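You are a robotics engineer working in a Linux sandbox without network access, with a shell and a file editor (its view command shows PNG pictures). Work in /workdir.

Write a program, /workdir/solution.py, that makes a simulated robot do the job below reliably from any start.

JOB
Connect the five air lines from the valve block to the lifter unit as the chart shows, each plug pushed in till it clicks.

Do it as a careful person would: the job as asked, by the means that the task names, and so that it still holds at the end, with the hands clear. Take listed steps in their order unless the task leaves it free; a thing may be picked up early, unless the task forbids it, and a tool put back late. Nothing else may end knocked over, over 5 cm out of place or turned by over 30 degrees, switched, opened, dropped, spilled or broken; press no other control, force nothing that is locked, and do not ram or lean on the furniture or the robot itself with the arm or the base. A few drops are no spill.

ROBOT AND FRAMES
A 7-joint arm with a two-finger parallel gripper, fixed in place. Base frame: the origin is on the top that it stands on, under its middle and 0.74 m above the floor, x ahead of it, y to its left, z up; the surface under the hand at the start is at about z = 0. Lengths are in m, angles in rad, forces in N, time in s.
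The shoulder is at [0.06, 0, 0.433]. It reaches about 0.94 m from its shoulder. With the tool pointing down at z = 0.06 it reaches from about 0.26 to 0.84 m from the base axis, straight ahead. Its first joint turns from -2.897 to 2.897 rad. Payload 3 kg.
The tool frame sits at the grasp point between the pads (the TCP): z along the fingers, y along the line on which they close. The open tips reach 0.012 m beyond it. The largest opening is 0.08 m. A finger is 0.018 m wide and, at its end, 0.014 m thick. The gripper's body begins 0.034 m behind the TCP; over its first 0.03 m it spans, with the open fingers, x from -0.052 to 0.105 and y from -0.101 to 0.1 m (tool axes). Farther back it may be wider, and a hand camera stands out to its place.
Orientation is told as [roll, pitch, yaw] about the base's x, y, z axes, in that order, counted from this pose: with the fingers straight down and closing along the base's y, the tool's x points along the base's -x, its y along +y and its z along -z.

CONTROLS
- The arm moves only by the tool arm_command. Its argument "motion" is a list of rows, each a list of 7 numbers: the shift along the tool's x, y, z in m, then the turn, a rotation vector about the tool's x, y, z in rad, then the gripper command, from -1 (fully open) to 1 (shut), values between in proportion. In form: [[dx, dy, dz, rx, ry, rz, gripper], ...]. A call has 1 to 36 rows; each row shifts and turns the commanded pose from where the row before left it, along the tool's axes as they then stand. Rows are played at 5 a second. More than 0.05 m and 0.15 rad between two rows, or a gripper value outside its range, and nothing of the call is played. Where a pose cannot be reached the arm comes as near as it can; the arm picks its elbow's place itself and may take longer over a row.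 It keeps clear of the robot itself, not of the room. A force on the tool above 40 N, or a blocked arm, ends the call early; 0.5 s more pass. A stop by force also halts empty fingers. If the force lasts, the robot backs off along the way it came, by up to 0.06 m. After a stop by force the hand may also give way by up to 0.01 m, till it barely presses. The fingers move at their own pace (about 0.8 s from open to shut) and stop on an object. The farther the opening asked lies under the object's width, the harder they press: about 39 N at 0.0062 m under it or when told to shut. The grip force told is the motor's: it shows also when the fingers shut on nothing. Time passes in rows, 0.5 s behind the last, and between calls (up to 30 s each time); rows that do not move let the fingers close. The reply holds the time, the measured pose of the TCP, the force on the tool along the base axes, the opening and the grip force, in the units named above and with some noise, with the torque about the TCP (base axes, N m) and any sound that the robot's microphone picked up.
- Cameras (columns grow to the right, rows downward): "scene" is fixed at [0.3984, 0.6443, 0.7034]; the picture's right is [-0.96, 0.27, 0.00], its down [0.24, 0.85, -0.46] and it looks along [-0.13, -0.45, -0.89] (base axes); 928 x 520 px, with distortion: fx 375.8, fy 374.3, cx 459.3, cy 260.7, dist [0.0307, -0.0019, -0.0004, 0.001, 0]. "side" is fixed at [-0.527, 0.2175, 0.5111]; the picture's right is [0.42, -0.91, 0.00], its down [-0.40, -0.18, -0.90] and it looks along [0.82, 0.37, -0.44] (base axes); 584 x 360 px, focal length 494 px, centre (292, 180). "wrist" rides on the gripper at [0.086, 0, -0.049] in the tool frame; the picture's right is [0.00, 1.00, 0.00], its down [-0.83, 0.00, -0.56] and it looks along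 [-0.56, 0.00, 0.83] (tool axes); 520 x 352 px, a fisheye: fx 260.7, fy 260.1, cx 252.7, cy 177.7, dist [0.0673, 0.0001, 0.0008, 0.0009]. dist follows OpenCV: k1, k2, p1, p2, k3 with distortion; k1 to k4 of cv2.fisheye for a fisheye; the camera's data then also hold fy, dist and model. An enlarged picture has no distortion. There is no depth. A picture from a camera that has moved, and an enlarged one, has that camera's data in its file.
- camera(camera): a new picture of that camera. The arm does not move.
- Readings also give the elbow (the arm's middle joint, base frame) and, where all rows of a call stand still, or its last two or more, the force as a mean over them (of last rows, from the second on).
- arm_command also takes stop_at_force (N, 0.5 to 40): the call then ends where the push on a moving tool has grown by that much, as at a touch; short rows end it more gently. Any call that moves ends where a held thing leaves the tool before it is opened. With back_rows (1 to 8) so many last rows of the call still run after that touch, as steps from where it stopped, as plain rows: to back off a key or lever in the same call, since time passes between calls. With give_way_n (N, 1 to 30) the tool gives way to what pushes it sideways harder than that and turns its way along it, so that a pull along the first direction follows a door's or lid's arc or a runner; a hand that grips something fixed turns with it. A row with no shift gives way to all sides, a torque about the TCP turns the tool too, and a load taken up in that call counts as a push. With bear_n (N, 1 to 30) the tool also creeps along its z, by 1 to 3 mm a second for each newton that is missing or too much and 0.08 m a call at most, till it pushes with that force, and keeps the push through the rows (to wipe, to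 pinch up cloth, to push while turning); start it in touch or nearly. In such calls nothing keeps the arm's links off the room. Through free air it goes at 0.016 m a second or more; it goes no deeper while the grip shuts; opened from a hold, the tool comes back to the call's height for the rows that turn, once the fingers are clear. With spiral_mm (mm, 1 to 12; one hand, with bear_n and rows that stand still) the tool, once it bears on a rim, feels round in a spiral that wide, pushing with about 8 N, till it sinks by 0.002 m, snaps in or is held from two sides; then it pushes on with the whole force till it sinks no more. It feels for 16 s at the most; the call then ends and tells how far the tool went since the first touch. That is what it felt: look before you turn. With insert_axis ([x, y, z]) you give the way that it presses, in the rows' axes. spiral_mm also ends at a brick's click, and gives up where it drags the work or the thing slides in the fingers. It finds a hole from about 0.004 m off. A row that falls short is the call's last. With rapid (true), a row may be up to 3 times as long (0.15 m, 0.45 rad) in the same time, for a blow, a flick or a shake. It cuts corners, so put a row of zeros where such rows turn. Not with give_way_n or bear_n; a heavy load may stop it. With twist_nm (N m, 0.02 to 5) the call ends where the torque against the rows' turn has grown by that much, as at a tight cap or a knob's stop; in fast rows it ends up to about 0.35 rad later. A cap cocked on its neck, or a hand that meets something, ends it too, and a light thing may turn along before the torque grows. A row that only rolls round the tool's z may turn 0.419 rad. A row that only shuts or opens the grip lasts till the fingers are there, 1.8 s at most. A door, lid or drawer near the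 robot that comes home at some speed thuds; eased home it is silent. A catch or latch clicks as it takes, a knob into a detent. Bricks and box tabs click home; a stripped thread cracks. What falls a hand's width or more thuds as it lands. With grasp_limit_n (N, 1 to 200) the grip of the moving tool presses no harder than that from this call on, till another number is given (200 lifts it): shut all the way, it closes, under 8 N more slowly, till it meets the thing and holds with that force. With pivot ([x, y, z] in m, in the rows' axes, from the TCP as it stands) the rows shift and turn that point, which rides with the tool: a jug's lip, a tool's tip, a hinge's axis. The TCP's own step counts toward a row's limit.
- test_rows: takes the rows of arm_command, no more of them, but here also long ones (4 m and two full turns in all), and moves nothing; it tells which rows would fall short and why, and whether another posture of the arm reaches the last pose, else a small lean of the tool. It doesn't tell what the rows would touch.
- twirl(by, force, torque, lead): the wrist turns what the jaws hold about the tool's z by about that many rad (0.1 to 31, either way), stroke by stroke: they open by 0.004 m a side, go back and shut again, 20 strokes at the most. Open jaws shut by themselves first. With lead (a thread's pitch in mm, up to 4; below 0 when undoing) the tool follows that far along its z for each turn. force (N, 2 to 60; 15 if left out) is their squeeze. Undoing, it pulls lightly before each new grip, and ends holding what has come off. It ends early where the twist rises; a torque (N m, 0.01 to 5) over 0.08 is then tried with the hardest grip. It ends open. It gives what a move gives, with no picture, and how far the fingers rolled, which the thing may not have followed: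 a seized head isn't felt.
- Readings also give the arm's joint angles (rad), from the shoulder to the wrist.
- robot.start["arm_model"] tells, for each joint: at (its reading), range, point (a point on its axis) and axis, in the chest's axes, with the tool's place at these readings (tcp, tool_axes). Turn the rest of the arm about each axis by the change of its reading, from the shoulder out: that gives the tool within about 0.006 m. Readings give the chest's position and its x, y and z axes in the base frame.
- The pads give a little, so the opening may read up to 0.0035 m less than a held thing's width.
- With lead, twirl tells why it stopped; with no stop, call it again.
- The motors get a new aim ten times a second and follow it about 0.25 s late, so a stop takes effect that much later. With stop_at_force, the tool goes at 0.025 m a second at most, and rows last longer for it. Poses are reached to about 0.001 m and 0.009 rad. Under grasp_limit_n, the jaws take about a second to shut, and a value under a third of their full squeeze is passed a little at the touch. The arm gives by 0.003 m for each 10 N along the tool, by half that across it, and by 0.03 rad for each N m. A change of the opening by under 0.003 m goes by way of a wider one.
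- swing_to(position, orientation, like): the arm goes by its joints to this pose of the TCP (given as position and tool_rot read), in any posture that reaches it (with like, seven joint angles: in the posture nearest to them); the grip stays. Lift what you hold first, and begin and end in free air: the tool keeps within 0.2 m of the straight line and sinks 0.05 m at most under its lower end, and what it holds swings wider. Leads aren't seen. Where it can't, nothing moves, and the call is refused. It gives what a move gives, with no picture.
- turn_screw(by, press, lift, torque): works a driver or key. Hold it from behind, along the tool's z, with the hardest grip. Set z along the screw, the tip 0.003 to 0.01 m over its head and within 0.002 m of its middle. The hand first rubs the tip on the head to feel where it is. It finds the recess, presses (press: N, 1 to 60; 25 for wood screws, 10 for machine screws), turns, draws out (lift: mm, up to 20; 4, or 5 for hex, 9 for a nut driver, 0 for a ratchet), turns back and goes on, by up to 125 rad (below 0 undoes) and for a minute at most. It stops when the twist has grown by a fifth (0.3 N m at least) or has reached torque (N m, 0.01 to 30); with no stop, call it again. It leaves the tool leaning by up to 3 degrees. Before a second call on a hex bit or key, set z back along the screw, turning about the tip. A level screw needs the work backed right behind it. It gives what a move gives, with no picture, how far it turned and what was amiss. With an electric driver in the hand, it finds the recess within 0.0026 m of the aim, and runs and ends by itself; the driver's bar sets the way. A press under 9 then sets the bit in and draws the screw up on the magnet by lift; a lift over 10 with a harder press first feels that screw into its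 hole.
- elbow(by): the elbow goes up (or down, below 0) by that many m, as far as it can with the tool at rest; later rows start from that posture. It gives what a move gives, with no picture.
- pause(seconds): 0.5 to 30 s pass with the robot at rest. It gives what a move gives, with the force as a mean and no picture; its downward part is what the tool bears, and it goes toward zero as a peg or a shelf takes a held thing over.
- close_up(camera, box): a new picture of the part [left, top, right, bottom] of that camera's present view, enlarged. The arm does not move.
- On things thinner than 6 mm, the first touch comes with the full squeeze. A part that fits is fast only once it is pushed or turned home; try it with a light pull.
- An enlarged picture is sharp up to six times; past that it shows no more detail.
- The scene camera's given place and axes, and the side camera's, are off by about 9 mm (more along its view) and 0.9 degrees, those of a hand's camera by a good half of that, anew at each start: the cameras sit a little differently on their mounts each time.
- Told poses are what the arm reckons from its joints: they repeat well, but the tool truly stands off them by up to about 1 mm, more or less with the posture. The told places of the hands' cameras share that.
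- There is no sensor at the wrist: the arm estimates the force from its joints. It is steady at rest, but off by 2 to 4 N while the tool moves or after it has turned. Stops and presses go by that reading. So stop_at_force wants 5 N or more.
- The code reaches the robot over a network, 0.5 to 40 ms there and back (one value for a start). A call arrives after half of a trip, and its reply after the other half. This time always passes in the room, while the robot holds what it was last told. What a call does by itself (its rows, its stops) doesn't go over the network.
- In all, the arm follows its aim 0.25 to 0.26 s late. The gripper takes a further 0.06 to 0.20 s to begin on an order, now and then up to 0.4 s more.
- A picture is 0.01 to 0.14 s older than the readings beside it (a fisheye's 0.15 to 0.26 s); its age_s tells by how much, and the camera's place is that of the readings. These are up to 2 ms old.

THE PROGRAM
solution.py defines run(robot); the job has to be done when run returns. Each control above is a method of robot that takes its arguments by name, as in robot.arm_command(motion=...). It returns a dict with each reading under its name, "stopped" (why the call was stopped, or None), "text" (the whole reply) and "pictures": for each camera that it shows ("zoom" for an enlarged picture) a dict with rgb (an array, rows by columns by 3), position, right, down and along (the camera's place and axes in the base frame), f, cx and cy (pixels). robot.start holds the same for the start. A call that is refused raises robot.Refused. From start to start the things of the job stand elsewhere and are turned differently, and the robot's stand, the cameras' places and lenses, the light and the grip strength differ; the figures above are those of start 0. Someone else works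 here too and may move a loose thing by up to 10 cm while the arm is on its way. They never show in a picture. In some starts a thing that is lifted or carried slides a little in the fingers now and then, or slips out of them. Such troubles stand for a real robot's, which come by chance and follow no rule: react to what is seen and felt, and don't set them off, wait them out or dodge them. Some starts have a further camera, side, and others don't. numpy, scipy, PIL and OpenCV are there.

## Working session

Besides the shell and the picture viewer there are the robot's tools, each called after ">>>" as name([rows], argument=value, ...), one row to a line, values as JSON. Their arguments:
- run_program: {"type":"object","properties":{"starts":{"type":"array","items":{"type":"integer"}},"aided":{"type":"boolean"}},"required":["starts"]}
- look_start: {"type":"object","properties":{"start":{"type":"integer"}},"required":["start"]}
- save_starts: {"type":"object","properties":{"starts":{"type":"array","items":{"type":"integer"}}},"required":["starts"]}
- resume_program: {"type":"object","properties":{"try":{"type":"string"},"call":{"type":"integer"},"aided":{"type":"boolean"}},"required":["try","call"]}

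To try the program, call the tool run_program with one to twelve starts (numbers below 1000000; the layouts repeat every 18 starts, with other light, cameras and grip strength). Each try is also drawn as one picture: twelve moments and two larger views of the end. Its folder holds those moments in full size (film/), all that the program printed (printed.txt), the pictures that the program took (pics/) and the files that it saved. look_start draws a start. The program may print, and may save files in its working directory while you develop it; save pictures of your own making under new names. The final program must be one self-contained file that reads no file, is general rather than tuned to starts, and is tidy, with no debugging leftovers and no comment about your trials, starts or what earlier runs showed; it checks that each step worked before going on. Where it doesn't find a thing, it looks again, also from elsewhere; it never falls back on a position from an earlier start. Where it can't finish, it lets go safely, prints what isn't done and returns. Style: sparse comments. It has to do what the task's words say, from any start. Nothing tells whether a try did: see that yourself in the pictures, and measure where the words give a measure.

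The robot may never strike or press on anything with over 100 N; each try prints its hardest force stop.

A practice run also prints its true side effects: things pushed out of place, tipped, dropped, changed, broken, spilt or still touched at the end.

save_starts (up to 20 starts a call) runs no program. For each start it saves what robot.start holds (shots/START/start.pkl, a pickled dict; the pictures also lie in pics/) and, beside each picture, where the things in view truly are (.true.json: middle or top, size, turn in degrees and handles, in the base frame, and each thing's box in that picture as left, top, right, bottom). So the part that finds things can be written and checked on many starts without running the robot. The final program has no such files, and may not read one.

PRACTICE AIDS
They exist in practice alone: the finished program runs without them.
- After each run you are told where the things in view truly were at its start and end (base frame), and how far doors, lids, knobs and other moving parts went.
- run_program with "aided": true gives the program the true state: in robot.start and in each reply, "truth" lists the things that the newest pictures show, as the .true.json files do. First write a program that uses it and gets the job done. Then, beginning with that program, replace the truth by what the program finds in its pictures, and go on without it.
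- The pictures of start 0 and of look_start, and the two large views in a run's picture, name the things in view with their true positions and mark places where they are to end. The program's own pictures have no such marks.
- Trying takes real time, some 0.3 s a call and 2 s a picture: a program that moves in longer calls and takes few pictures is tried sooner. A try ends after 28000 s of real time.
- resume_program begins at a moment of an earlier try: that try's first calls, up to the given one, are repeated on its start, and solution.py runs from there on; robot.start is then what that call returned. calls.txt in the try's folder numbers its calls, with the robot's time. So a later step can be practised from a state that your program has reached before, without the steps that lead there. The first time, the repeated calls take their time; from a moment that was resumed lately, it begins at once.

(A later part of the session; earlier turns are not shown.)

```bash
cd /workdir && cat src/40_plan.py
```

```text
# ---------------------------------------------------------------- planning

def wrist_turn(pose):
    return pose.heading - bearing(pose.at - SHOULDER)


def unwound(pose):
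    """The same pose, its heading counted so that the wrist gets there without passing its stop."""
    return pose._replace(heading=pose.heading - 2 * np.pi * np.floor((wrist_turn(pose) - LEAST_TURN) / (2 * np.pi)))


def spare_reach(pose):
    along = pose.axes[:, 2]
    flange = pose.at - 0.207 * along - SHOULDER
    return 0.719 - np.linalg.norm(flange - 0.088 * unit(flange - along * (flange @ along)))


def within_reach(pose):
    while spare_reach(pose) < 0.012:
        pose = pose.shifted(-0.005 * level(bearing(pose.at - SHOULDER)))
    return pose


def kept_out(pose, distance):
    return pose.shifted(excess(distance - gap(pose.at, SHOULDER)) * level(bearing(pose.at - SHOULDER)))


def turned_within(pose, least, most):
    turn = wrist_turn(pose)
    return pose._replace(heading=pose.heading + np.clip(turn, *np.radians([least, most])) - turn)


def eased(pose, least_turn):
    """The pose, turned and shifted till neither the wrist nor the shoulder is cramped in it."""
    return within_reach(turned_within(kept_out(pose, min(0.56, 0.1 + 1.55 * pose.at[2])), least_turn, 360))


def strain(pose):
    """What it costs the arm to take a pose: 0 if easy, over 10 if hardly possible."""
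    turn = wrist_turn(pose)
    elbow_bearing = bearing(pose.at - SHOULDER) + excess(1.2 - turn)
    limits = ((1.0 - turn) / 0.25, (turn - 6.8) / 0.15, (elbow_bearing + 0.2 - MAST_BEARING) / 0.07,
              (0.012 - spare_reach(pose)) / 0.004, (0.3 - gap(pose.at, SHOULDER)) / 0.012)
    return np.sum(excess(np.array(limits)) ** 2)


def on_table(pose, opening):
    """The pose lowered until the finger tips graze the table."""
    return pose.lifted(0.0127 * np.cos(pose.tilt) + 0.009 * abs(np.sin(pose.tilt))
                       + (FINGER + opening / 2) * abs(np.sin(pose.roll)))


def between(left, right):
    return Frame((left.origin + right.origin) / 2, bearing(left.out + right.out))


class Port(namedtuple("Port", "name colour block index side")):
    def point(self, out=0.0):
        return self.block.port(self.index) + out * self.block.out

    @property
    def heading(self):
        """The hand's heading in front of the port."""
        return unwound(Pose(self.point(), self.block.heading)).heading

    def standoff(self, roll):
        """Where a held plug waits: a little below the port, so that the camera sees both."""
        return USUAL_GRIP.pose(self.point(PLUG_LENGTH + 0.018) - 0.007 * UP, self.heading, roll)

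    def heading_behind(self, plug_heading):
        """The hand's heading behind a line's last plug, counted so that turning to the port does not loop the tube."""
        usual = self.heading + np.radians(-45 if self.side else 120)
        return usual + wrap(plug_heading + np.pi - usual)


class Bench:
    """The blocks, where each line belongs on them, and which plugs are in."""

    HAND_POINTS = np.concatenate([np.stack(np.meshgrid(*np.linspace(*box, 9).T), -1).reshape(-1, 3) for box in HAND])

    def __init__(self, blocks, names, chart):
        self.blocks, self.frame = blocks, between(*blocks)
        colours = {name: colour for colour, ends in chart.items() for name in ends}
        self.ports = [Port(name, colours[name], blocks[side], index, side)
                      for side in (0, 1) for index, name in enumerate(names[side])]
        self.seated = set()
        self.edge = None

    def open_ports(self, colour):
        return [port for port in self.ports if port.colour == colour and port not in self.seated]

    def is_begun(self, colour):
        return len(self.open_ports(colour)) == 1

    def connected(self):
        return [colour for colour in COLOURS if not self.open_ports(colour)]

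    def clearance(self, pose):
        """How far the hand stays from the blocks and the seated plugs."""
        points, boxes = self.HAND_POINTS @ pose.axes.T + pose.at, []
        for block in self.blocks:
            local = block.local(points)
            boxes += [(local, (-BLOCK_HALF, -1, -1), (BLOCK_HALF, v, z))
                      for v, z in ((0, BLOCK_TOP), (-VALVE_SETBACK, VALVE_TOP))]
            boxes += [(local - block.local(port.point()), (-0.009, 0, -1), (0.009, 0.036, 0.009))
                      for port in self.seated if port.block is block]
        return min(np.maximum(np.subtract(low, p), p - high).max(-1).min() for p, low, high in boxes)

    def depth(self, colours, points):
        """How far points lie within the arcs that these lines form once connected; negative outside."""
        u, v, _ = np.moveaxis(self.frame.local(points), -1, 0)
        deepest = np.full(np.shape(u), -1.0)
        for colour in colours:
            a, b = (self.frame.local(port.point())[0] for port in self.ports if port.colour == colour)
            half, x = (b - a) / 2, (2 * u - a - b) / (b - a)
            bulge = max(2 * TUBE_LENGTH / np.pi - half, 0.02)
            deepest = np.maximum(deepest, (COLLAR_END + bulge * (1 - x ** 2) - v) / np.hypot(1, 2 * bulge * x / half))
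        return deepest

    def stretch(self, colour, places, length):
        """By how much so much tube is too short to reach from its seated plug to these places."""
        roots = [flat(port.point(COLLAR_END + 0.02)) for port in self.seated if port.colour == colour]
        return sum(excess(abs(places - root) + 0.035 - length) for root in roots)

    def find_edge(self, table):
        """How far the table reaches in front of the blocks."""
        frame, vs = self.frame, np.arange(0.1, 0.42, 0.004)
        points = lattice(frame.origin, frame.right, np.linspace(-0.3, 0.3, 80), frame.out, vs)
        tints = np.log(np.median(table.read(table.rgb, points), axis=1) + 10)
        tints -= 0.7 * tints.mean(-1, keepdims=True)
        change = np.linalg.norm(tints[3:] - tints[:-3], axis=-1)
        self.edge = vs[change.argmax() + 1] if change.max() > 0.04 else vs[-1]


def plug_grasps(bench, plug, port):
    """Ways to take a plug from behind for its port: cost, pose and opening."""
    headings = [port.heading_behind(plug.heading)]
    if not bench.is_begun(plug.colour):
        headings = unwound(Pose(plug.at, plug.heading + np.pi)).heading + np.array([0, 2 * np.pi])
    for heading, skew, roll, play in product(headings, (0, 10, -10, 20, -20), (0, 4, -4, 8, -8), (0.007, 0.005, 0.003)):
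        opening = 2 * (PLUG_RADIUS + play) + 0.0004 * abs(skew)
        pose = on_table(Pose(plug.point(GRASP_FROM_REAR), heading + np.radians(skew), TILT, np.radians(roll)), opening)
        cost = (skew / 10) ** 2 + (roll / 3) ** 2 + 300 * (0.007 - play) + strain(pose)
        if cost < 9 and bench.clearance(pose) > 0.003:
            yield cost, pose, opening


def way_up(grasp, mate):
    """Poses that lift a whole line off the table by one plug, straight up from its other one."""
    above = eased(grasp._replace(at=at_height(mate.point(-0.06), 0.3)), 110)
    return [grasp.lifted(0.05), above, eased(above.lifted(HOISTED), 110)]


def way_down(spot, port, roll):
    """Poses that set a hanging line's lower plug on the spot and pay the tube out toward the port."""
    goal = port.standoff(roll)
    top = eased(Pose(at_height(spot, HOISTED), port.heading, TILT), 110)
    top, last = top.shifted(-0.04 * level(top.heading)), goal.shifted(0.04 * port.block.out)
    way = [eased(Pose(at_height(top.at + part * (last.at - top.at), z), port.heading, TILT), turn)
           for part, z, turn in ((0, HOISTED, 110), (0, 0.41, 110), (0.3, 0.35, 110), (0.6, 0.27, 100), (0.85, 0.18, 85))]
    return way + [last.lifted(LOW + 0.01), goal.lifted(LOW), goal]


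def way_across(grasp, port, roll):
    """Poses that take a line's last plug to its port, with the tube clear of the table."""
    goal = port.standoff(roll)
    middle = (grasp.at + goal.at) / 2 + (-0.04 if port.side else 0.04) * port.block.right
    way = [Pose(at_height(middle, 0.17), (grasp.heading + goal.heading) / 2, TILT),
           goal.shifted(0.03 * port.block.out).lifted(HIGH), goal.lifted(LOW)]
    return [grasp.lifted(0.05), *map(within_reach, way), goal]


def curl(plug):
    """How far the tube turns to the left on its way from the plug."""
    return np.sum(wrap(np.diff(np.angle(np.diff(flat(plug.tube))))))


def towed(chain, rigid, pivot, shifts, turns):
    """Stages of a chain (one row per move) while its rigid part is moved and the rest trails."""
    links, nodes = abs(np.diff(chain)), np.tile(chain, (len(shifts), 1))
    stages = [nodes.copy()]
    for part in np.linspace(0, 1, 11)[1:]:
        nodes[:, rigid] = pivot + part * shifts[:, None] + np.outer(np.exp(1j * part * turns), chain[rigid] - pivot)
        trailing = [(i, i + 1) for i in range(rigid[0])][::-1] + [(i + 1, i) for i in range(rigid[-1], len(links))]
        for i, leader in trailing:
            nodes[:, i] = nodes[:, leader] + links[min(i, leader)] * way_of(nodes[:, i] - nodes[:, leader])
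        stages.append(nodes.copy())
    return np.array(stages)


Move = namedtuple("Move", "cost colour pose goal lifted")


class Layout:
    """The loose lines as one look shows them, in which order to connect them and how to shift them."""

    def __init__(self, bench, table, least):
        self.bench, self.table = bench, table
        self.loose = {}
        for colour in COLOURS:
            wanted = len(bench.open_ports(colour))
            plugs = [plug for plug in table.plugs(colour, least) if self.is_loose(plug)] if wanted else []
            self.loose[colour] = [plug._replace(tube=table.trace(plug)) for plug in plugs[:wanted]]
        self.plugs = sum(self.loose.values(), [])
        self.todo = [colour for colour in COLOURS if self.loose[colour]]
        self.room = {colour: table.room(table.with_stems(table.others(colour), self.foreign(colour)))
                     for colour in COLOURS}
        self.order = ()

    def foreign(self, colour):
        return [plug for plug in self.plugs if plug.colour != colour]

    def is_loose(self, plug):
        sight = unit(plug.at - self.table.eye)
        return all(np.linalg.norm(np.cross(port.point(0.018) - self.table.eye, sight)) > 0.013
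                   for port in self.bench.seated) and self.bench.frame.local(plug.at)[1] < self.bench.edge + 0.04

    def line(self, colour):
        return flat([p for plug in self.loose[colour] for p in (plug.point(0.015), plug.point(0.035), *plug.tube)])

    def landing(self, colour, earlier):
        """The best spot for a line's other plug once the earlier lines are connected, and its cost."""
        bench, frame = self.bench, self.bench.frame
        spots = lattice(frame.origin, frame.right, np.arange(-0.26, 0.15, 0.01), frame.out, np.arange(0.13, 0.28, 0.01))
        spots = spots.reshape(-1, 3)
        lying = np.concatenate([[np.inf], *(self.line(c) for c in self.todo if c != colour and c not in earlier)])
        room = np.minimum(abs(flat(spots)[:, None] - lying).min(1), -bench.depth([*bench.connected(), *earlier], spots))
        span = abs(flat(spots - bench.open_ports(colour)[-1].point()))
        costs = (2 * ramp(room, 0.06, 0.01) + 0.3 * ((span - 0.34) / 0.04) ** 2 + 100 * excess(span - 0.37)
                 + 50 * excess(frame.local(spots)[:, 1] + 0.115 - bench.edge) + 50 * excess(abs(flat(spots - SHOULDER)) - 0.72))
        return spots[costs.argmin()], costs.min()

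    def choose_order(self, setbacks):
        """Put the lines in the order in which the fewest of them lie in another's way."""
        bench, loose = self.bench, self.loose
        depths, clashes = {}, {}
        for first, later in permutations(self.todo, 2):
            depths[first, later] = bench.depth([first], [plug.at for plug in loose[later]]) + ARC_MARGIN
            under = ramp(self.table.cover(loose[first][0], later), 0.001, 0.004)
            touching = ramp(abs(self.line(later) - flat(self.ends(first)[0].at)).min(), 0.04, 0.025)
            clashes[first, later] = (2 * under + 1.5 * touching + 50 * (bench.is_begun(later) > bench.is_begun(first))
                                     + 100 * (setbacks[first] // 5 > setbacks[later] // 5))

        @cache
        def step_cost(colour, earlier):
            deepest = np.max([depths[first, colour] for first in earlier] or [0], axis=0)
            return (sum(clashes[first, colour] for first in earlier) + 0.6 * self.landing(colour, earlier)[1]
                    + 0.4 * np.sum(deepest > 0) + 12 * excess(deepest.max()))

        self.order = min(permutations(self.todo),
                         key=lambda order: sum(step_cost(c, frozenset(order[:k])) for k, c in enumerate(order)))

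    def ends(self, colour):
        """A line's loose plugs, first the one whose tube bends the way that it has to from the right block."""
        return sorted(self.loose[colour], key=curl)

    def is_pinned(self, plug):
        """Whether a plug lies within a connected line's arc, with its tube running out under it."""
        near = plug._replace(tube=plug.tube[:30])
        return any(self.bench.depth([colour], plug.at) > -0.06 and self.table.cover(near, colour) > 0.002
                   for colour in self.bench.connected())

    def is_looped(self, colour):
        """Whether a line's two ends cross or touch."""
        necks = [flat([plug.at, *plug.tube[:12]]) for plug in self.loose[colour]]
        return len(necks) == 2 and abs(necks[0][:, None] - necks[1]).min() < 0.018

    def space(self, colour, places):
        return self.table.read(self.room[colour], spatial(places))

    def place_costs(self, colour, rear, way):
        """How unsafe, and how awkward to take, a plug is with its rear at these places."""
        bench, middle = self.bench, spatial(rear + BODY_LENGTH / 2 * way)
        earlier = self.order[:self.order.index(colour)] if colour in self.order else ()
        v, offset = bench.frame.local(middle)[..., 1], rear - flat(SHOULDER)
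        by_stand = np.linalg.norm(excess(np.maximum(STAND[0] - middle, middle - STAND[1]))[..., :2], axis=-1)
        unsafe = (120 * excess(bench.depth([*bench.connected(), *earlier], middle) + ARC_MARGIN + 0.012)
                  + 300 * excess(v + 0.08 - bench.edge) + 100 * excess(0.09 - v)
                  + 100 * excess(abs(offset) - 0.74) + 100 * excess(0.13 - by_stand))
        stem = ramp(self.space(colour, rear + 0.036 * way), 0.012, 0.004)
        awkward = 6 * crowding(self.space(colour, finger_places(rear, way))) + stem + 100 * excess(0.32 - abs(offset))
        turn = bench.open_ports(colour)[0].heading_behind(np.angle(way)) - np.angle(offset)
        return unsafe, awkward + 6 * excess(1.1 - turn) * bench.is_begun(colour)

    def mess(self, ends, nodes, focus, lifted):
        """The costs, to the rest and to the focus plug, of a line lying along the nodes (one row per case)."""
        colour, bench = ends[0].colour, self.bench
        costs = [40 * excess(bench.frame.local(spatial(nodes))[..., 1] - bench.edge - 0.03).mean(-1), 0]
        spots = [(nodes[:, rear], way_of(nodes[:, tip] - nodes[:, rear])) for tip, rear in ((0, 1), (-1, -2))]
        bodies = [rear[:, None] + np.outer(way, [0.005 + 0.006j, 0.005 - 0.006j, 0.022 + 0.006j, 0.022 - 0.006j])
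                  for rear, way in spots]
        line = np.hstack([bodies[0], nodes, bodies[1]])
        for plug, (rear, way), rest in zip(ends, spots, (line[:, 12:], line[:, :-12])):
            unsafe, awkward = self.place_costs(colour, rear, way)
            own = crowding(abs(finger_places(rear, way)[..., None] - rest[:, None]).min(-1) / (1 + self.is_looped(colour)))
            own = own if lifted else np.maximum(own, own[0])  # a dragged loop does not open
            costs[plug is focus] += unsafe + (awkward + 12 * own) * (1 if plug is focus else 0.3)
        for plug in self.foreign(colour):
            places = finger_places(flat(plug.point(0)), np.exp(1j * plug.heading))
            crowded = crowding(abs(places[:, None] - line[:, None]).min(-1))
            costs[plug is focus] += 6 * crowded * (1 if plug is focus else 0.3)
        return costs

    def shifts_at(self, ends, k, focus):
        """Gains, shifts and turns of the moves that hold a line k steps along the tube from its first plug."""
        plug, length = ends[0], k * TRACE_STEP
        chain = flat([plug.point(PLUG_LENGTH), *plug.tube[::2], *(p.point(s) for p in ends[1:] for s in (0, PLUG_LENGTH))])
        held, lifted = 1 + k // 2, length < NECK and not self.is_pinned(plug)
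        angles, turns = (range(0, 360, 24), (0, -35, 35, -70, 70, 105)) if lifted else (range(-60, 61, 12), (0,))
        angles, turns, distances = (x.ravel() for x in np.meshgrid(angles, turns, np.arange(0, 0.161, 0.02)))
        shifts, turns = distances * way_of(chain[held] - chain[1]) * np.exp(1j * np.radians(angles)), np.radians(turns)
        rigid = np.arange(0 if length < NECK else held - 2, held + 3)
        stages = towed(chain, rigid, chain[held], shifts, turns)
        sweep = abs((np.diff(stages, axis=0) / way_of(np.gradient(stages[1:], axis=-1))).imag)
        sweep[..., [1, -2]] = 6 * abs(np.diff(stages[..., [1, -2]], axis=0))
        sweep *= ramp(self.space(plug.colour, stages[1:]), 0.01, 0.003)
        rest, own = (mess - mess[0] for mess in self.mess(ends, stages[-1], focus, lifted))
        to_edge = excess(self.bench.edge - 0.1 - max(self.bench.frame.local(end.at)[1] for end in ends))
        cost = (own + np.maximum(rest, 0.12 * rest) + 12 * sweep[..., lifted * (held + 8):].sum((0, 2)) + 6 * distances + 0.4 * abs(turns)
                + (abs(angles) / 100 if not lifted else 0.5 if len(ends) == 1 else 3) + 20 * (distances + abs(turns) == 0)
                + 500 * excess((shifts / flat(self.bench.frame.out)).real - to_edge)
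                + 2000 * self.bench.stretch(plug.colour, stages[-1, :, rigid[-1]], TUBE_LENGTH - length - 0.02))
        return [(cost[i], shifts[i], turns[i], lifted) for i in np.argsort(cost)[:8]]

    def moves(self, focus, tried):
        """Ways to shift a line by its tube so that the focus plug can be taken, best first."""
        bench, moves = self.bench, []
        for plug in self.plugs:
            ends = [plug] + [mate for mate in self.loose[plug.colour] if mate is not plug]
            if min(abs(flat(end.tube - focus.at)).min() for end in ends) > 0.075:
                continue
            tube = flat(plug.tube)
            for k in (k for k in (4, 6, 8, 12, 16, 22, 28, 34, 38, 42) if k < len(tube) - 8):
                own = np.r_[tube[k + 12:], [flat(p.point(s)) for p in ends[1:] for s in (0.005, 0.02, 0.035)], np.inf]
                way = way_of(tube[k + 2] - tube[k - 2])
                places = tube[k] + way * np.array([-0.012j, 0.012j])
                space = min(self.space(plug.colour, places).min(), abs(places[:, None] - own).min() - 0.004)
                risk = (10 * ramp(space, 0.016, 0.006) + 4 * sum(gap(plug.tube[k], p) < 0.015 for p in tried)
                        + 300 * excess(bench.frame.local(plug.tube[k])[1] - bench.edge)
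                        + 30 * excess(bench.depth(bench.connected(), plug.tube[k]) + 0.02) * (1 + 6 * self.is_pinned(plug)))
                for cost, shift, turn, lifted in self.shifts_at(ends, k, focus):
                    effort, pose, goal = min(self.tube_grasps(plug.tube[k], way, shift, turn), key=lambda g: g[0])
                    if effort < 8:
                        moves.append(Move(cost + risk + effort, plug.colour, pose, goal, lifted))
        return sorted(moves, key=lambda move: move.cost)

    def tube_grasps(self, at, way, shift, turn):
        for flip, tilt in product((0, np.pi, 2 * np.pi), np.radians([0, 10, -10])):
            pose = on_table(Pose(at, unwound(Pose(at, np.angle(way))).heading + flip - np.pi, tilt), 0)
            goal = pose._replace(at=pose.at + (shift.real, shift.imag, 0), heading=pose.heading + turn)
            effort = strain(pose) + strain(goal) + 3 * abs(tilt) + 0.15 * wrist_turn(pose)
            yield effort, pose, goal


def finger_places(rear, way):
    return np.expand_dims(rear, -1) + np.multiply.outer(way, GRASP_FROM_REAR + np.array([-0.019j, 0, 0.019j]))


def crowding(spaces):
    return ramp(spaces, 0.03, 0.008).max(-1)
```

```bash
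cd /workdir && cat src/70_job.py
```

```text
# ---------------------------------------------------------------- the job

class Job:
    def __init__(self, robot):
        self.arm = Arm(robot)
        self.bench = self.layout = None
        self.tries, self.setbacks = Counter(), Counter()
        self.tried = []

    def survey(self):
        blocks, names = find_blocks(self.arm, find_lines(self.arm))
        self.bench = Bench(blocks, names, find_chart(self.arm, between(*blocks)))

    def overview(self):
        """Look for the loose plugs, from one place after another until all of them are seen."""
        arm, bench, frame = self.arm, self.bench, self.bench.frame
        layouts = []
        for u, v, turn, tilt, least in ((0, 0.17, 6, -9, 0.55), (-0.06, 0.09, 6, -16, 0.5), (0.04, 0.13, 20, -12, 0.45)):
            arm.soar(unwound(Pose(frame.point(u, v, 0.34), frame.heading + np.radians(turn), np.radians(tilt))))
            table = TableMap([arm.view(box) for box in HALVES], frame.point(0, 0.2), 0.5, 0.0013, bench.blocks)
            if bench.edge is None:
                bench.find_edge(table)
            layouts.append(Layout(bench, table, least))
            for p in layouts[-1].plugs: log("  plug", p.colour, frame.local(p.at)[:2], np.degrees(wrap(p.heading + np.pi - frame.heading)), p.score, len(p.tube))
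            if len(layouts[-1].plugs) + len(bench.seated) == len(bench.ports):
                break
            log("MISSING plugs")
        self.layout = max(layouts, key=lambda layout: sum(plug.score for plug in layout.plugs))
        self.layout.choose_order(self.setbacks)
        return self.layout

    def look_down_on(self, point, heading):
        """A fine map round a point, from straight above it."""
        pose = turned_within(Pose(at_height(point, 0.18), heading, np.radians(-15)), 80, 320)
        self.arm.travel(kept_out(pose.shifted(-0.067 * level(pose.heading)), 0.42), opening=OPENING)
        view = self.arm.view_of([point + 0.06 * level(angle) for angle in range(6)])
        return TableMap([view], point, 0.09, 0.0008, self.bench.blocks)

    def take(self, pose, opening, widths):
        """Lower the open fingers and shut them on something of such a width."""
        arm = self.arm
        if not arm.go(pose.lifted(0.11), pose.shifted(0.022 * UP), step=0.03, opening=opening):
            raise Failed("the hand does not get above it")
        free = arm.force()[2]
        arm.go(*(pose.shifted(z * UP) for z in (0.002, 0.001, 0.0005, 0)), step=0.005, stop_at_force=14)
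        height = arm.tool()[0][2]
        if height > pose.at[2] + 0.0055:
            raise Failed("the fingers do not get down beside it")
        if arm.force()[2] > free + 3:
            arm.go(pose.lifted(max(height, pose.at[2]) + 0.0004))
        if not arm.go(arm.pose, opening=0.0, rest=2):
            arm.go(arm.pose.shifted(0.0005 * UP), rest=3)
        log("took", arm.reading["width"], (arm.tool()[0][2] - pose.at[2]) * 1000, arm.force()[2] - free, arm.reading["joint angles"][2])
        if not widths[0] < arm.reading["width"] < widths[1]:
            raise Failed("the fingers did not shut on it")

    def let_go(self):
        arm = self.arm
        if arm.opening == 0:
            arm.go(arm.pose, opening=arm.reading["width"] + 0.009, rest=2)
        if arm.pose.at[2] < LOW:
            arm.go(arm.pose.lifted(LOW + 0.005), step=0.02)

    def guard(self, plug):
        """A limit on the force, where a plug has to be drawn out from under a connected line."""
        return {"stop_at_force": 10} if self.layout.is_pinned(plug) else {}

    def shift_line(self, focus, most_cost):
        """Move the focus plug's line, or one that crowds it, by the tube; False if no move is worth it."""
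        arm, bench = self.arm, self.bench
        clear = (move for move in self.layout.moves(focus, self.tried)
                 if move.cost < most_cost and min(bench.clearance(move.pose), bench.clearance(move.goal)) > 0.004)
        move = next((m for m in islice(clear, 20) if arm.reaches(m.pose.lifted(HIGH), m.pose, m.goal)), None)
        if move is None:
            return False
        log("shift", move.colour, move.cost, bench.frame.local(move.pose.at)[:2], (move.goal.at - move.pose.at) @ bench.frame.axes[:, :2], np.degrees([wrist_turn(move.pose), move.goal.heading - move.pose.heading, move.pose.tilt]).round(), move.lifted)
        self.tried.append(move.pose.at)
        near = self.look_down_on(move.pose.at, move.pose.heading)
        across, side = np.arange(-0.012, 0.0121, 0.0005), level(move.pose.heading + np.pi / 2)
        profile = near.read(cv2.blur(near.masks[move.colour], (5, 5)), move.pose.at + np.outer(across, side))
        if profile.max() < 0.5:
            raise Failed("its tube has moved")
        pose = move.pose.shifted(across[np.argmax(profile - 15 * abs(across))] * side)
        self.take(pose, 0.012, (0.0008, 0.0055))
        goal = move.goal.shifted(0.004 * UP)
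        if move.lifted:
            shake_out = [eased(pose.lifted(0.22), 60)] if self.layout.is_looped(move.colour) else []
            done = arm.go(pose.lifted(0.065), *shake_out, goal.lifted(0.065), goal.lifted(0.035), step=0.015)
            arm.go(arm.pose.lifted(goal.at[2]), step=0.005, stop_at_force=14)
        else:
            done = arm.go(pose.lifted(goal.at[2]), goal, step=0.012, **self.guard(focus))
        if not done:
            raise Failed("its tube is caught")
        self.tried.pop()
        self.let_go()
        return True

    def pick(self, plug, mate, port, patient):
        """Take a plug from behind. While patient, only where nothing else lies under the fingers."""
        arm, bench = self.arm, self.bench
        easiest = min(plug_grasps(bench, plug, port), key=lambda grasp: grasp[0], default=None)
        if easiest is None:
            raise Blocked("its plug cannot be reached")
        if patient and self.layout.is_pinned(plug):
            raise Blocked("its plug lies under a connected line")
        near = self.look_down_on(plug.at, easiest[1].heading)
        seen = min(near.plugs(plug.colour, 0.45), key=lambda p: gap(p.at, plug.at), default=None)
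        if seen is None or gap(seen.at, plug.at) > 0.012:
            if near.area(near.masks[plug.colour], plug.at, plug.heading, (-0.01, 0.01), (-0.005, 0.005)) > 150:
                raise Blocked("its plug cannot be made out")
            raise Failed("its plug has moved")
        neighbours = [other for other in self.layout.plugs if other is not plug]
        things, foreign = near.with_stems(near.lines, neighbours), near.others(plug.colour)
        along, across = np.moveaxis((near.points - seen.point(0)) @ Frame(seen.at, seen.heading).axes[:, 1::-1], -1, 0)
        own = (abs(across) < np.where(along > -0.003, 0.0095, 0.007)) & (abs(along - 0.01) < 0.03)
        things = np.where(own, foreign * (abs(across) < 0.006), things).astype(np.float32)
        grasps = []
        for cost, pose, opening in plug_grasps(bench, seen, port):
            reach = opening / 2 + FINGER + 0.0015
            clutter = near.area(things, pose.at, pose.heading, (-0.013, 0.011), (-reach, reach))
            if clutter < (12 if patient else 250):
                grasps.append((cost + clutter / 6, pose, opening, clutter))
        grasps.sort(key=lambda grasp: grasp[0])
        grasp = next((g for g in grasps[:12] if arm.reaches(g[1].lifted(0.11), g[1], *way_up(g[1], mate)[:2])), None)
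        if grasp is None:
            raise Blocked("another line lies against its plug")
        log("grasp", seen.score, plug_error(seen), "cost", grasp[0], np.degrees([wrist_turn(grasp[1]), grasp[1].roll]).round(), *grasp[2:])
        self.take(grasp[1], grasp[2], (0.0115, 0.0146 if patient else 0.0155))

    def roll_at(self, port, way):
        """How far the hand has to lean sideways at a port to keep clear of the robot itself; None if that won't do."""
        for roll in np.radians([0, 4, -4, 7, -7, 10, -10]):
            home = USUAL_GRIP.pose(port.point(COLLAR_END) - 0.003 * UP, port.heading, roll)
            if self.arm.reaches(*way(port, roll), home):
                return roll
        return None

    def convey(self, poses, step, rest, **guard):
        if not (self.arm.go(*poses, step=step, rest=rest, **guard) and self.arm.holds_plug()):
            raise Failed("it was stopped on its way" if self.arm.holds_plug() else "it slipped out of the fingers")

    def carry(self, mate, port):
        """Bring the held plug before its port, over all other lines; gives the hand's roll there."""
        arm = self.arm
        if self.bench.is_begun(port.colour):
            way = partial(way_across, arm.pose)
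        else:
            way = partial(way_down, self.layout.landing(port.colour, ())[0])
            log("landing", self.bench.frame.local(self.layout.landing(port.colour, ())[0]), self.layout.landing(port.colour, ())[1])
            self.convey(way_up(arm.pose, mate), 0.03, 1, **self.guard(mate))
            self.convey(way(port, 0)[:1], 0.02, 5)
            log("top", np.round(arm.reading["joint angles"], 2))
        roll = self.roll_at(port, way)
        if roll is None and arm.pose.at[2] > 0.3:
            log("UNFOLD")
            arm.unfold(arm.pose)
            roll = self.roll_at(port, way)
        if roll is None:
            raise Failed("its port cannot be reached")
        self.convey(way(port, roll), 0.022, 2)
        return roll

    def push_in(self, port, roll, force):
        """From the standoff, aim the held plug at the port and push; True if it clicks and holds."""
        arm, block = self.arm, port.block
        view = arm.view([180, 190, 340, 350])
        grip = measure_grip(view, port.colour)
        seen = sight_port(view, block, port.index, 0.005)
        log("grip", ((grip.rear - USUAL_GRIP.rear) @ USUAL_GRIP.axes.T * 1000).round(1), np.degrees(grip.tilt - TILT), grip.fit, grip_error(grip, port.colour, arm), "port", seen and ((seen[0] - port.point()) @ block.axes * 1000).round(1), "roll", roll)
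        home = grip.pose((seen[0] if seen else port.point()) + COLLAR_END * block.out, port.heading, roll)
        if grip.fit < 0.25 or abs(grip.tilt - TILT) > 0.2 or self.bench.clearance(home) < 0.001:
            raise Failed("it sits badly in the fingers")
        if not arm.go(*(home.shifted((STEM_LENGTH + s) * block.out) for s in (0.01, 0.004)), step=0.012):
            return False
        arm.go(arm.pose, rest=2, bear_n=force, spiral_mm=4, insert_axis=(-block.out @ arm.pose.axes).tolist())
        log("pushed", ((arm.pose.at - home.at) @ block.axes * 1000).round(1), (arm.force() @ block.axes).round(1))
        if "snap" not in str(arm.reading.get("heard")):
            return False
        seat = arm.pose
        arm.go(seat.shifted(0.002 * block.out), rest=2)
        if (arm.tool()[0] - seat.at) @ block.out > 0.0016:
            log("LOOSE", (arm.tool()[0] - seat.at) @ block.out, arm.force() @ block.axes)
            return False
        arm.go(seat.shifted(0.001 * block.out))
        return True

    def insert(self, port, roll):
        arm = self.arm
        for force in (20, 25, 28):
            if self.push_in(port, roll, force):
                self.bench.seated.add(port)
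                self.let_go()
                return
            log("NO CLICK")
            out = (port.standoff(roll).at - arm.pose.at) @ port.block.out
            arm.go(arm.pose.shifted(out * port.block.out), port.standoff(roll), step=0.006, rest=2)
            if not arm.holds_plug():
                break
        raise Failed("it did not click")

    def put_down(self, colour):
        """Lay a held plug on a free part of the table, and let go."""
        arm, bench, frame = self.arm, self.bench, self.bench.frame
        if arm.holds_plug() and arm.pose.at[2] > 0.025:
            us, vs, swings = np.meshgrid(np.arange(-0.3, 0.31, 0.015), np.arange(0.1, 0.27, 0.015), (0, 0.5, 1))
            rears = flat(frame.origin) + (us * flat(frame.right) + vs * flat(frame.out)).ravel()
            ways = -np.exp(1j * (frame.heading + swings.ravel()))
            best = np.argmin(sum(self.layout.place_costs(colour, rears, ways)) + 15 * abs(rears - flat(arm.pose.at))
                             + 2000 * bench.stretch(colour, rears - 0.04 * ways, TUBE_LENGTH - 0.04))
            spot = unwound(USUAL_GRIP.pose(spatial(rears[best]) + 0.005 * UP, np.angle(-ways[best])))
            u, v, z = frame.local(arm.pose.at)
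            back = arm.pose._replace(at=frame.point(u, max(v, 0.055), z))
            log("put down", frame.local(spot.at))
            arm.go(back, back.lifted(LOW), spot.lifted(LOW), spot.lifted(0.04), step=0.02)
            if arm.holds_plug():
                arm.go(arm.pose.lifted(spot.at[2]), step=0.005, stop_at_force=14)
        self.let_go()

    def inspect(self):
        """Look down on the blocks; how far the plug at each port stands out, or None where there is none."""
        arm, proud = self.arm, {}
        offsets = np.arange(-0.004, 0.016, 0.0005)
        for block in self.bench.blocks:
            arm.travel(unwound(Pose(block.point(0, -0.04, 0.19), block.heading + 0.1, np.radians(-15))), opening=OPENING)
            view = arm.view_of([block.point(u, v, PORT_HEIGHT) for u in (-0.1, 0.1) for v in (0, 0.07)])
            table = TableMap([view], block.point(0, 0.03), 0.12, 0.0008, height=PORT_HEIGHT)
            for port in (port for port in self.bench.ports if port.block is block):
                places = port.point(COLLAR_END - BODY_LENGTH / 2) + np.outer(offsets, block.out)
                scores = table.plug_scores(port.colour, places, [block.heading + np.pi])[:, 0]
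                proud[port] = offsets[scores.argmax()] if scores.max() > 0.25 else None
                log("  seat", port.name, port.colour, offsets[scores.argmax()] * 1000, scores.max())
        return proud

    def check_ports(self):
        """Bring the record of seated plugs up to date, and seat again a plug that hangs in its port."""
        arm, bench = self.arm, self.bench
        arm.heard = ""
        proud = self.inspect()
        bench.seated = {port for port in bench.seated if proud[port] is not None and proud[port] < 0.004}
        for port in bench.ports:
            if port not in bench.seated and proud[port] is not None and self.setbacks[port] < 2:
                log("RESEAT", port.name, proud[port])
                self.setbacks[port] += 1
                pose = USUAL_GRIP.pose(port.point(COLLAR_END + proud[port]) - 0.003 * UP, port.heading)
                with self.attempt(port.colour):
                    arm.travel(pose.lifted(HIGH))
                    roll = self.roll_at(port, lambda *_: ()) or 0.0
                    self.take(pose._replace(roll=roll), 0.025, (0.0115, 0.0155))
                    arm.go(arm.pose.shifted(0.02 * port.block.out), port.standoff(roll), step=0.006, rest=2)
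                    self.insert(port, roll)

    @contextmanager
    def attempt(self, colour):
        try:
            yield
        except (Failed, self.arm.robot.Refused) as why:
            log("FAILED", colour, why)
            self.setbacks[colour] += 1
            self.put_down(colour)

    def advance(self, colour):
        """Connect one more plug of a line, or else shift what is in the way."""
        port = self.bench.open_ports(colour)[-1]
        tries = self.tries[port]
        self.tries[port] += 1
        ends = self.layout.ends(colour)[::-1 if tries % 3 == 2 else 1]
        log("connect", colour, port.name)
        for patient, (plug, mate) in product((True, False), zip(ends, ends[::-1])):
            try:
                self.pick(plug, mate, port, patient)
            except Blocked as why:
                log("BLOCKED", why)
                if patient and tries % 4 < 3 and self.shift_line(plug, 3 * tries - 1):
                    return
            else:
                self.insert(port, self.carry(mate, port))
                return
        if not self.shift_line(ends[0], 30):
            raise Failed("neither its plug nor its tube can be reached")

    def connect_all(self):
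        bench = self.bench
        for _ in range(28):
            if len(bench.seated) == len(bench.ports) or "pop" in self.arm.heard:
                self.check_ports()
                if len(bench.seated) == len(bench.ports):
                    return
            layout = self.overview()
            log("===== order", *layout.order)
            if layout.plugs:
                with self.attempt(layout.order[0]):
                    self.advance(layout.order[0])
            else:
                before = len(bench.seated)
                self.check_ports()
                if len(bench.seated) == before:
                    raise Stuck("the remaining plugs are not in sight")
        raise Stuck("too many steps have gone wrong")

    def withdraw(self):
        self.let_go()
        if self.bench:
            self.arm.travel(unwound(Pose(self.bench.frame.point(0, 0.15, 0.25), self.bench.frame.heading + 0.3)))


def run(robot):
    job = Job(robot)
    try:
        job.survey()
        job.connect_all()
    except (Failed, Stuck, robot.Refused) as why:
        print(f"Stopped: {why}.")
    with suppress(Failed, Stuck, robot.Refused):
        job.withdraw()
    undone = [colour for colour in COLOURS if job.bench is None or job.bench.open_ports(colour)]
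    print(f"Not connected: {', '.join(undone)}." if undone else "All five air lines are connected.")
```

```bash
cd /workdir && cat src/25_chart.py src/30_grip.py src/50_arm.py src/60_survey.py
```

```text
# ---------------------------------------------------------------- the chart

def oval(x, y, wide, high, first, last):
    angles = np.radians(np.linspace(first, last, 14))
    return list(zip(x + wide * np.cos(angles), y - high * np.sin(angles)))


# Strokes of the signs in a box 10 wide and 10 high, y downward.
STROKES = {"1": [[(2, 2.7), (6, 0), (6, 10)]],
           "1 with a foot": [[(1, 2.2), (5, 0), (5, 10)], [(0, 10), (10, 10)]],
           "2": [oval(5, 2.6, 4.6, 2.6, 175, -35) + [(1, 8.3), (0, 10), (10, 10)]],
           "3": [oval(5, 2.4, 4.4, 2.4, 165, -95), oval(5, 7.4, 5, 2.6, 95, -170)],
           "4": [[(7.6, 10), (7.6, 0), (0, 7.5), (10, 7.5)]],
           "5": [[(9, 0), (1.3, 0), (0.7, 4.8)] + oval(5, 6.8, 5, 3.2, 135, -160)],
           "A": [[(0, 10), (5, 0), (10, 10)], [(1.6, 7), (8.4, 7)]],
           "B": [[(0, 0)] + oval(6, 2.4, 3.3, 2.4, 90, -90) + [(0, 4.8)] + oval(6.3, 7.4, 3.7, 2.6, 90, -90)
                 + [(0, 10), (0, 0)]],
           "C": [oval(5.4, 5, 5.4, 5, 35, 328)],
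           "D": [[(0, 0)] + oval(4.5, 5, 5.5, 5, 90, -90) + [(0, 10), (0, 0)]],
           "E": [[(10, 0), (0, 0), (0, 10), (10, 10)], [(0, 4.9), (9, 4.9)]]}


def squared_off(ink):
    """The sign in the middle of a patch of ink, stretched to a common size and contrast."""
    blots = cv2.connectedComponentsWithStats((ink > 0.5).astype(np.uint8))[2][1:]
    blots = blots[(blots[:, 2] < 0.85 * ink.shape[1]) & (blots[:, 3] < ink.shape[0])]
    x, y, wide, high, _ = blots[blots[:, 4].argmax()] if len(blots) else (0, 0, 1, 1, 1)
    sign = cv2.resize(ink[y:y + high, x:x + wide], (24, 32), interpolation=cv2.INTER_AREA)
    sign = cv2.GaussianBlur(sign, (0, 0), 1.2).ravel()
    return (sign - sign.mean()) / (np.linalg.norm(sign - sign.mean()) + 0.01)


def likenesses(patches, alphabet):
    """How much each dark-on-light patch (rows) looks like each sign of the alphabet (columns)."""
    inks = [squared_off(ramp(p, np.percentile(p, 80), np.percentile(p, 4) - 1).astype(np.float32)) for p in patches]
    likeness = np.full((len(patches), len(alphabet)), -1.0)
    for name in (name for name in STROKES if name[0] in alphabet):
        strokes = [np.int32(np.array(stroke) * (6, 10) + 30) for stroke in STROKES[name]]
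        drawn = squared_off(cv2.polylines(np.zeros((160, 130), np.float32), strokes, False, 1, 18))
        column = alphabet.index(name[0])
        likeness[:, column] = np.maximum(likeness[:, column], np.array(inks) @ drawn)
    return likeness


def read_signs(likeness, alphabet):
    rows, signs = linear_sum_assignment(-likeness)
    log("signs", "".join(alphabet[k] for k in signs), likeness[rows, signs].min(), (likeness[rows, signs] - np.sort(likeness)[:, -2]).min())
    if likeness[rows, signs].min() < 0.5:
        raise Failed("the signs are not legible")
    return [alphabet[k] for k in signs]


def straight_bars(mask):
    """The two ends of each long, straight strip in a mask."""
    count, labels, boxes, _ = cv2.connectedComponentsWithStats((mask > 0.4).astype(np.uint8))
    bars = []
    for label in (k for k in range(1, count) if boxes[k, 4] > 40):
        pixels = np.argwhere(labels == label)[:, ::-1]
        middle = pixels.mean(0)
        _, (long, short), (way, _) = np.linalg.svd(pixels - middle, full_matrices=False)
        along = (pixels - middle) @ way
        if long > 14 * short and np.ptp(along) > 45:
            bars.append(middle + np.outer([along.min(), along.max()], way))
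    return bars


def chart_bars(view):
    """Left and right ends of the chart's four coloured bars, from the top one down."""
    def rightward(bar):
        return bar if np.cross(view.ray(bar[0]), view.ray(bar[1]))[2] < 0 else bar[::-1]

    def mismatch(bars):
        ends = np.array(bars)
        spans = ends[:, 1] - ends[:, 0]
        return (np.ptp(spans, axis=0).sum() + 0.5 * np.ptp(ends.mean(1), axis=0).sum()) / np.linalg.norm(spans.mean(0))

    found = {colour: [rightward(bar) for bar in straight_bars(mask)] for colour, mask in hues(view.rgb).items()}
    bars = min(product(*found.values()), key=mismatch, default=None)
    if bars is None or mismatch(bars) > 1.2:
        raise Failed("the chart is not in sight")
    return dict(sorted(zip(found, bars), key=lambda item: -view.ray(item[1].mean(0))[2]))


def read_chart(view):
    """For each colour, the number at the left end of its bar and the letter at the right end."""
    bars, grey = chart_bars(view), view.rgb.mean(-1)
    ends = np.concatenate(list(bars.values()))

    def patch(sheet, xs, ys):
        return lookup(grey, cv2.perspectiveTransform(np.stack(np.meshgrid(xs, ys), -1), sheet))

    layouts = []
    for black in range(5):
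        places = np.array([(x, row) for row in range(5) if row != black for x in (0.0, 1.0)])
        sheet, _ = cv2.findHomography(places, ends)
        if sheet is not None:
            bar, paper = patch(sheet, np.linspace(0.05, 0.95, 30), [black, black + 0.22])
            miss = abs(cv2.perspectiveTransform(ends[None], np.linalg.inv(sheet)) - places).max()
            layouts.append((np.percentile(bar, 90) / np.median(paper) + 2 * miss, black, sheet))
    flaw, black, sheet = min(layouts, default=(1, 0, None))
    if flaw > 0.8:
        raise Failed("the chart's black bar is not in sight")
    colours = list(bars)
    colours.insert(black, "black")
    columns = []
    for x, alphabet in ((-0.085, NUMBERS), (1.085, LETTERS)):
        patches = [patch(sheet, x + np.linspace(-0.07, 0.07, 70), row + np.linspace(-0.37, 0.37, 70)) for row in range(5)]
        columns.append(read_signs(likenesses(patches, alphabet), alphabet))
    return dict(zip(colours, zip(*columns)))


def read_labels(views, block):
    """The names of a block's five ports, which are written under them, dark or light."""
    spots = [lattice(at_height(block.port(i), 0), block.right, np.linspace(-0.016, 0.016, 70),
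                     UP, np.linspace(0.03, 0.003, 60)) for i in range(5)]
    looks = [shade * view.sample(np.array(spots)).mean(-1) for view in views for shade in (1, -1)]
    clearest = {}
    for alphabet in (NUMBERS, LETTERS):
        readings = np.array([likenesses(look, alphabet) for look in looks])
        clearest[alphabet] = readings[readings.max(2).argmax(0), range(5)]
    alphabet = max(clearest, key=lambda signs: clearest[signs].max(1).sum())
    return read_signs(clearest[alphabet], alphabet)


# ---------------------------------------------------------------- the plug in the fingers

class Grip(namedtuple("Grip", "rear tilt fit", defaults=(0.0,))):
    """A held plug: the middle of its rear face in tool axes, and the hand's tilt that makes it level."""

    @property
    def axes(self):
        """Along the plug, across it and up, as rows in tool axes."""
        c, s = np.cos(self.tilt), np.sin(self.tilt)
        return np.array([[-c, 0, s], [0, 1, 0], [-s, 0, -c]])

    def pose(self, rear, heading, roll=0.0):
        """The pose that holds the plug level, with its rear face at that place and turned to `heading`."""
        pose = Pose(rear, heading, self.tilt, roll)
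        return pose.shifted(-pose.axes @ self.rear)


USUAL_GRIP = Grip((-GRASP_FROM_REAR, 0, PLUG_RADIUS - ON_TABLE) @ Grip(None, TILT).axes, TILT)

# The body's circular edges: weight, distance from the rear face, radius, arc from the top, whether it is outline.
RIMS = ((0.1, 0.0, TUBE_RADIUS, (-100, 100), False), (0.15, 0.0, 0.0056, (-100, 100), False),
        (0.2, 0.0019, 0.00725, (-70, 70), False), (0.3, 0.0019, 0.00725, (95, 265), True),
        (0.25, 0.0232, 0.00715, (-60, 60), True))
TINTS = {"red": (1, -1, 0), "blue": (-1, 0, 1), "yellow": (0.5, 0.5, -1), "black": (-0.3, -0.4, -0.3), "green": (-1, 1, 0)}


def measure_grip(view, colour):
    """Fit the rims at both ends of the held plug's body to a close view of the fingers."""
    at, axes = view.tool
    root = np.sqrt(view.rgb)
    tint = root @ np.float32(TINTS[colour])
    low, high = np.percentile(tint, (15, 40)) if colour == "black" else np.percentile(tint, 99) * np.r_[0.1, 0.3]
    layers = np.dstack([root.mean(-1), tint, ramp(tint, low, high)]).astype(np.float32)
    sight = unit(USUAL_GRIP.rear - CAMERA)
    ways = np.array([sight, [0, 1, 0], np.cross(sight, [0, 1, 0])]) / 1000

    def fits(guesses, width):
        image = cv2.GaussianBlur(layers, (0, 0), 5 * width * view.focal[0])
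        rears = (USUAL_GRIP.rear + guesses[..., :3] @ ways)[..., None, :]
        tilts = (TILT + np.radians(guesses[..., 3]))[..., None, None]
        along = np.cos(tilts) * [-1, 0, 0] + np.sin(tilts) * [0, 0, 1]
        up, total = np.cross(along, [0, 1, 0]), 0
        for weight, ahead, radius, arc, outline in RIMS:
            angles = np.radians(np.linspace(*arc, 28))[:, None]
            spokes = np.sin(angles) * [0, 1, 0] + np.cos(angles) * up
            rims = (rears + ahead * along + spokes * r for r in (radius - width, radius + width))
            inner, outer = (lookup(image, view.project(at + rim @ axes.T)) for rim in rims)
            step = inner - outer
            step = step[..., 1] * inner[..., 2] if outline else 3 * abs(step[..., 0]) * inner[..., 2] * outer[..., 2]
            total = total + weight * np.mean(step / (abs(step) + 1), axis=-1)
        return total - 0.012 * np.log1p((guesses[..., [0, 2, 3]] / (3, 3, 4)) ** 2).sum(-1)

    # A guess: mm along the line of sight, sideways and across it, and degrees of pitch.
    spans = (np.linspace(-s, s, n) for s, n in ((12, 9), (3, 7), (9, 23), (24, 13)))
    grid = np.stack(np.meshgrid(*spans), -1).reshape(-1, 4)
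    grid = grid[np.argsort(-fits(grid, 0.0006))]
    seeds = np.concatenate([grid[np.unique(grid[:, k], return_index=True)[1]] for k in (0, 3)])
    noise = np.random.default_rng(0)
    for size in np.geomspace(1, 0.15, 9):
        guesses = seeds[:, None] + size * noise.normal(0, (1.5, 0.3, 0.5, 2.5), (len(seeds), 70, 4))
        guesses[:, 0] = seeds
        scores = fits(guesses, 0.00018 + 0.0002 * size)
        seeds = guesses[range(len(seeds)), scores.argmax(1)]
    best = seeds[scores.max(1).argmax()]
    return Grip(USUAL_GRIP.rear + best[:3] @ ways, TILT + np.radians(best[3]), float(scores.max()))


# ---------------------------------------------------------------- the arm

class Arm:
    def __init__(self, robot):
        self.robot, self.reading = robot, robot.start
        self.opening = robot.start["width"]
        self.mount = np.zeros(6)
        self.heard = ""
        self.pose = self.measured()

    def tool(self):
        turn = Rotation.from_euler("xyz", self.reading["tool_rot"]).as_matrix()
        return np.array(self.reading["position"], float), turn @ TOOL_ZERO

    def measured(self):
        at, axes = self.tool()
        heading, roll, tilt = Rotation.from_matrix(axes @ np.diag([1.0, -1.0, -1.0])).as_euler("ZXY")
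        wound = bearing(at - SHOULDER) + np.pi - self.reading["joint angles"][6]
        return Pose(at, wound + wrap(heading - wound), tilt, roll)

    def force(self):
        return np.array(self.reading.get("mean force", self.reading["ft_force"]), float)

    def holds_plug(self):
        return self.opening == 0 and self.reading["width"] > 0.008

    def rows(self, poses, step, turn):
        rows, here = [], self.pose
        for goal in poses:
            a, b = np.r_[here.at, here[1:]], np.r_[goal.at, goal[1:]]
            count = max(1, int(np.ceil(max(np.linalg.norm((b - a)[:3]) / step, np.linalg.norm((b - a)[3:]) / turn))))
            for x in np.linspace(a, b, count + 1)[1:]:
                there = Pose(x[:3], *x[3:])
                rotation = Rotation.from_matrix(here.axes.T @ there.axes).as_rotvec()
                grip = np.clip(1 - self.opening / 0.04, -1, 1)
                rows.append(np.r_[(there.at - here.at) @ here.axes, rotation, grip].tolist())
                here = there
        return rows

    def note(self, reply):
        self.reading = reply
        self.heard += " " + str(reply.get("heard", ""))

    def go(self, *poses, step=0.045, turn=0.13, rest=0, opening=None, **options):
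        """Move through the poses; False if the robot stopped or fell short on the way."""
        if opening is not None:
            self.opening = opening
        rows = self.rows(poses + poses[-1:] * rest, step, turn)
        for first in range(0, len(rows), 36):
            self.note(self.robot.arm_command(motion=rows[first:first + 36], **options))
            if self.reading["stopped"] or "out of reach" in self.reading["text"] or "bear_n" in options:
                self.pose = self.measured()
                return False
        self.pose = poses[-1]
        return True

    def travel(self, pose, height=HIGH, **options):
        """Take the empty hand to a pose, over everything on the table."""
        pose = within_reach(pose)
        over = [p.lifted(height) for p in (self.pose, pose) if p.at[2] < height - 0.005]
        return self.go(*over, pose, rest=2, **options)

    def reaches(self, *poses):
        return "would fall short" not in self.robot.test_rows(motion=self.rows(poses, 1.0, 0.8))["text"]

    def unfold(self, pose):
        """Swing to a pose high above the table, in a posture with the elbow up."""
        turn = Rotation.from_matrix(pose.axes @ TOOL_ZERO).as_euler("xyz")
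        like = [bearing(pose.at - SHOULDER), 0.3, 0.0, 2.0, 0.0, 0.7, min(np.pi - wrist_turn(pose), 2.0)]
        with suppress(self.robot.Refused):
            self.note(self.robot.swing_to(position=pose.at.tolist(), orientation=turn.tolist(), like=like))
            self.pose = self.measured()

    def soar(self, pose, **options):
        """Take the empty hand to a pose high above the table, and leave the arm at ease there."""
        for _ in range(12):
            if self.travel(pose, **options) or self.pose.at[2] > 0.22:
                break
            self.go(self.pose.shifted(0.044 * UP))
        else:
            raise Stuck("the arm does not get clear of the table")
        log("soar", np.round(self.reading["joint angles"], 2))
        self.unfold(pose)
        log("    ", np.round(self.reading["joint angles"], 2))

    def view(self, box=None):
        if box is None:
            picture = self.robot.camera(camera="wrist")["pictures"]["wrist"]
        else:
            picture = self.robot.close_up(camera="wrist", box=[int(round(x)) for x in box])["pictures"]["zoom"]
        return View(picture, self.mount, self.tool())

    def enlarged(self, pixels, margin):
        """An enlarged square picture that takes in these pixels of the hand camera."""
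        size = np.array(self.robot.start["pictures"]["wrist"]["rgb"].shape[1::-1])
        pixels = np.clip(pixels, 0, size)
        half = min(np.ptp(pixels, axis=0).max() / 2 + margin, 140)
        middle = np.clip((pixels.min(0) + pixels.max(0)) / 2, half, size - half)
        return self.view(np.r_[middle - half, middle + half])

    def view_of(self, points, margin=10):
        first, (at, axes) = self.robot.start, self.tool()
        turn = Rotation.from_euler("xyz", first["tool_rot"]).as_matrix() @ TOOL_ZERO
        as_at_first = (np.asarray(points) - at) @ axes @ turn.T + first["position"]
        return self.enlarged(View(first["pictures"]["wrist"], self.mount).project(as_at_first), margin)


# ---------------------------------------------------------------- the survey

HALVES = ([15, 0, 260, 245], [245, 0, 490, 245])


def aimed_at(target, heading, tilt, distance):
    """The pose at which the hand camera looks straight at the target."""
    pose = Pose(target, heading, np.radians(tilt))
    return unwound(pose.shifted(-pose.axes @ (CAMERA + distance * CAMERA_AXIS)))


def coloured_plugs(table, least):
    return [plug for colour in COLOURS if colour != "black" for plug in table.plugs(colour, least)]


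def find_lines(arm):
    """A frame in the midst of the loose plugs, which point against its v."""
    hints = []
    for name, picture in arm.robot.start["pictures"].items():
        view = View(picture, tool=arm.tool() if name == "wrist" else None)
        hints += [plug.at for plug in coloured_plugs(TableMap([view], SHOULDER, 0.9, 0.003), 0.48)]
    crowd = max(([p for p in hints if gap(p, q) < 0.35] for q in hints), key=len, default=[])
    places = [np.median(crowd, axis=0)] if len(crowd) >= 3 else []
    first = bearing(arm.pose.at - SHOULDER)
    places += [SHOULDER + 0.5 * level(a) for a in sorted(np.arange(-2, 2.1, 0.8), key=lambda a: abs(a - first))]
    for place in places:
        way = bearing(place - SHOULDER)
        above = at_height(SHOULDER + np.clip(gap(place, SHOULDER), 0.4, 0.62) * level(way), 0.37)
        pose = unwound(Pose(above, way + np.radians(80), np.radians(-15)))
        if abs(arm.reading["joint angles"][2]) > 0.9:
            arm.go(arm.pose.lifted(0.4))
            arm.unfold(pose.lifted(0.4))
        arm.travel(pose, 0.36, opening=0.03)
        plugs = coloured_plugs(TableMap([arm.view(box) for box in HALVES], above, 0.6, 0.002), 0.62)
        ahead = sum(level(plug.heading) for plug in plugs)
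        if np.linalg.norm(ahead) > 2.5:
            return Frame(np.mean([plug.at for plug in plugs], axis=0), bearing(-ahead))
    raise Failed("the air lines are not in sight")


def find_blocks(arm, lines):
    """The two blocks, left one first, and their ports' names. This also fixes the hand camera's mount."""
    for u, v, turn in ((0.05, 0.04, 5), (0.05, 0.1, -15), (0.0, 0.1, 25), (0.0, 0.0, 90), (0.0, 0.0, 180)):
        arm.travel(unwound(Pose(lines.point(u, v, 0.21), lines.heading + np.radians(turn), np.radians(18))))
        views = [arm.view(box) for box in ([15, 25, 270, 280], [235, 25, 490, 280])]
        blocks = rows_of_ports(views)
        if len(blocks) != 2:
            continue
        blocks = sorted(blocks, key=lambda block: block.origin @ blocks[0].right)
        try:
            blocks, mount = adjust(views, blocks, arm.mount, 0.012)
            for b, turn, tilt, distance in ((1, 15, 0, 0.17), (1, 50, 15, 0.21), (0, 50, 0, 0.2), (0, 0, 12, 0.18)):
                block = blocks[b]
                arm.travel(aimed_at(block.point(0, 0.01, PORT_HEIGHT), block.heading + np.radians(turn), tilt, distance))
                views.append(arm.view_of([block.port(0), block.port(4)], 25))
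            blocks, mount = adjust(views, blocks, mount, 0.016)
            blocks, arm.mount = adjust(views, blocks, mount, 0.004)
            names = [read_labels(views, block) for block in blocks]
            if sorted(names[0] + names[1]) == list(NUMBERS + LETTERS):
                return blocks, names
        except Failed:
            continue
    raise Failed("the valve block and the lifter unit are not in sight")


def find_chart(arm, frame):
    for u, v, turn, tilt in ((-0.04, 0.03, 10, 22), (-0.04, -0.04, 5, 18), (-0.12, 0.0, 5, 22), (0.06, 0.0, 20, 22)):
        arm.travel(unwound(Pose(frame.point(u, v, 0.34), frame.heading + np.radians(turn), np.radians(tilt))))
        with suppress(Failed):
            ends = np.concatenate(list(chart_bars(arm.view()).values()))
            return read_chart(arm.enlarged(ends, 0.22 * np.ptp(ends, axis=0).max()))
    raise Failed("the chart cannot be read")
```

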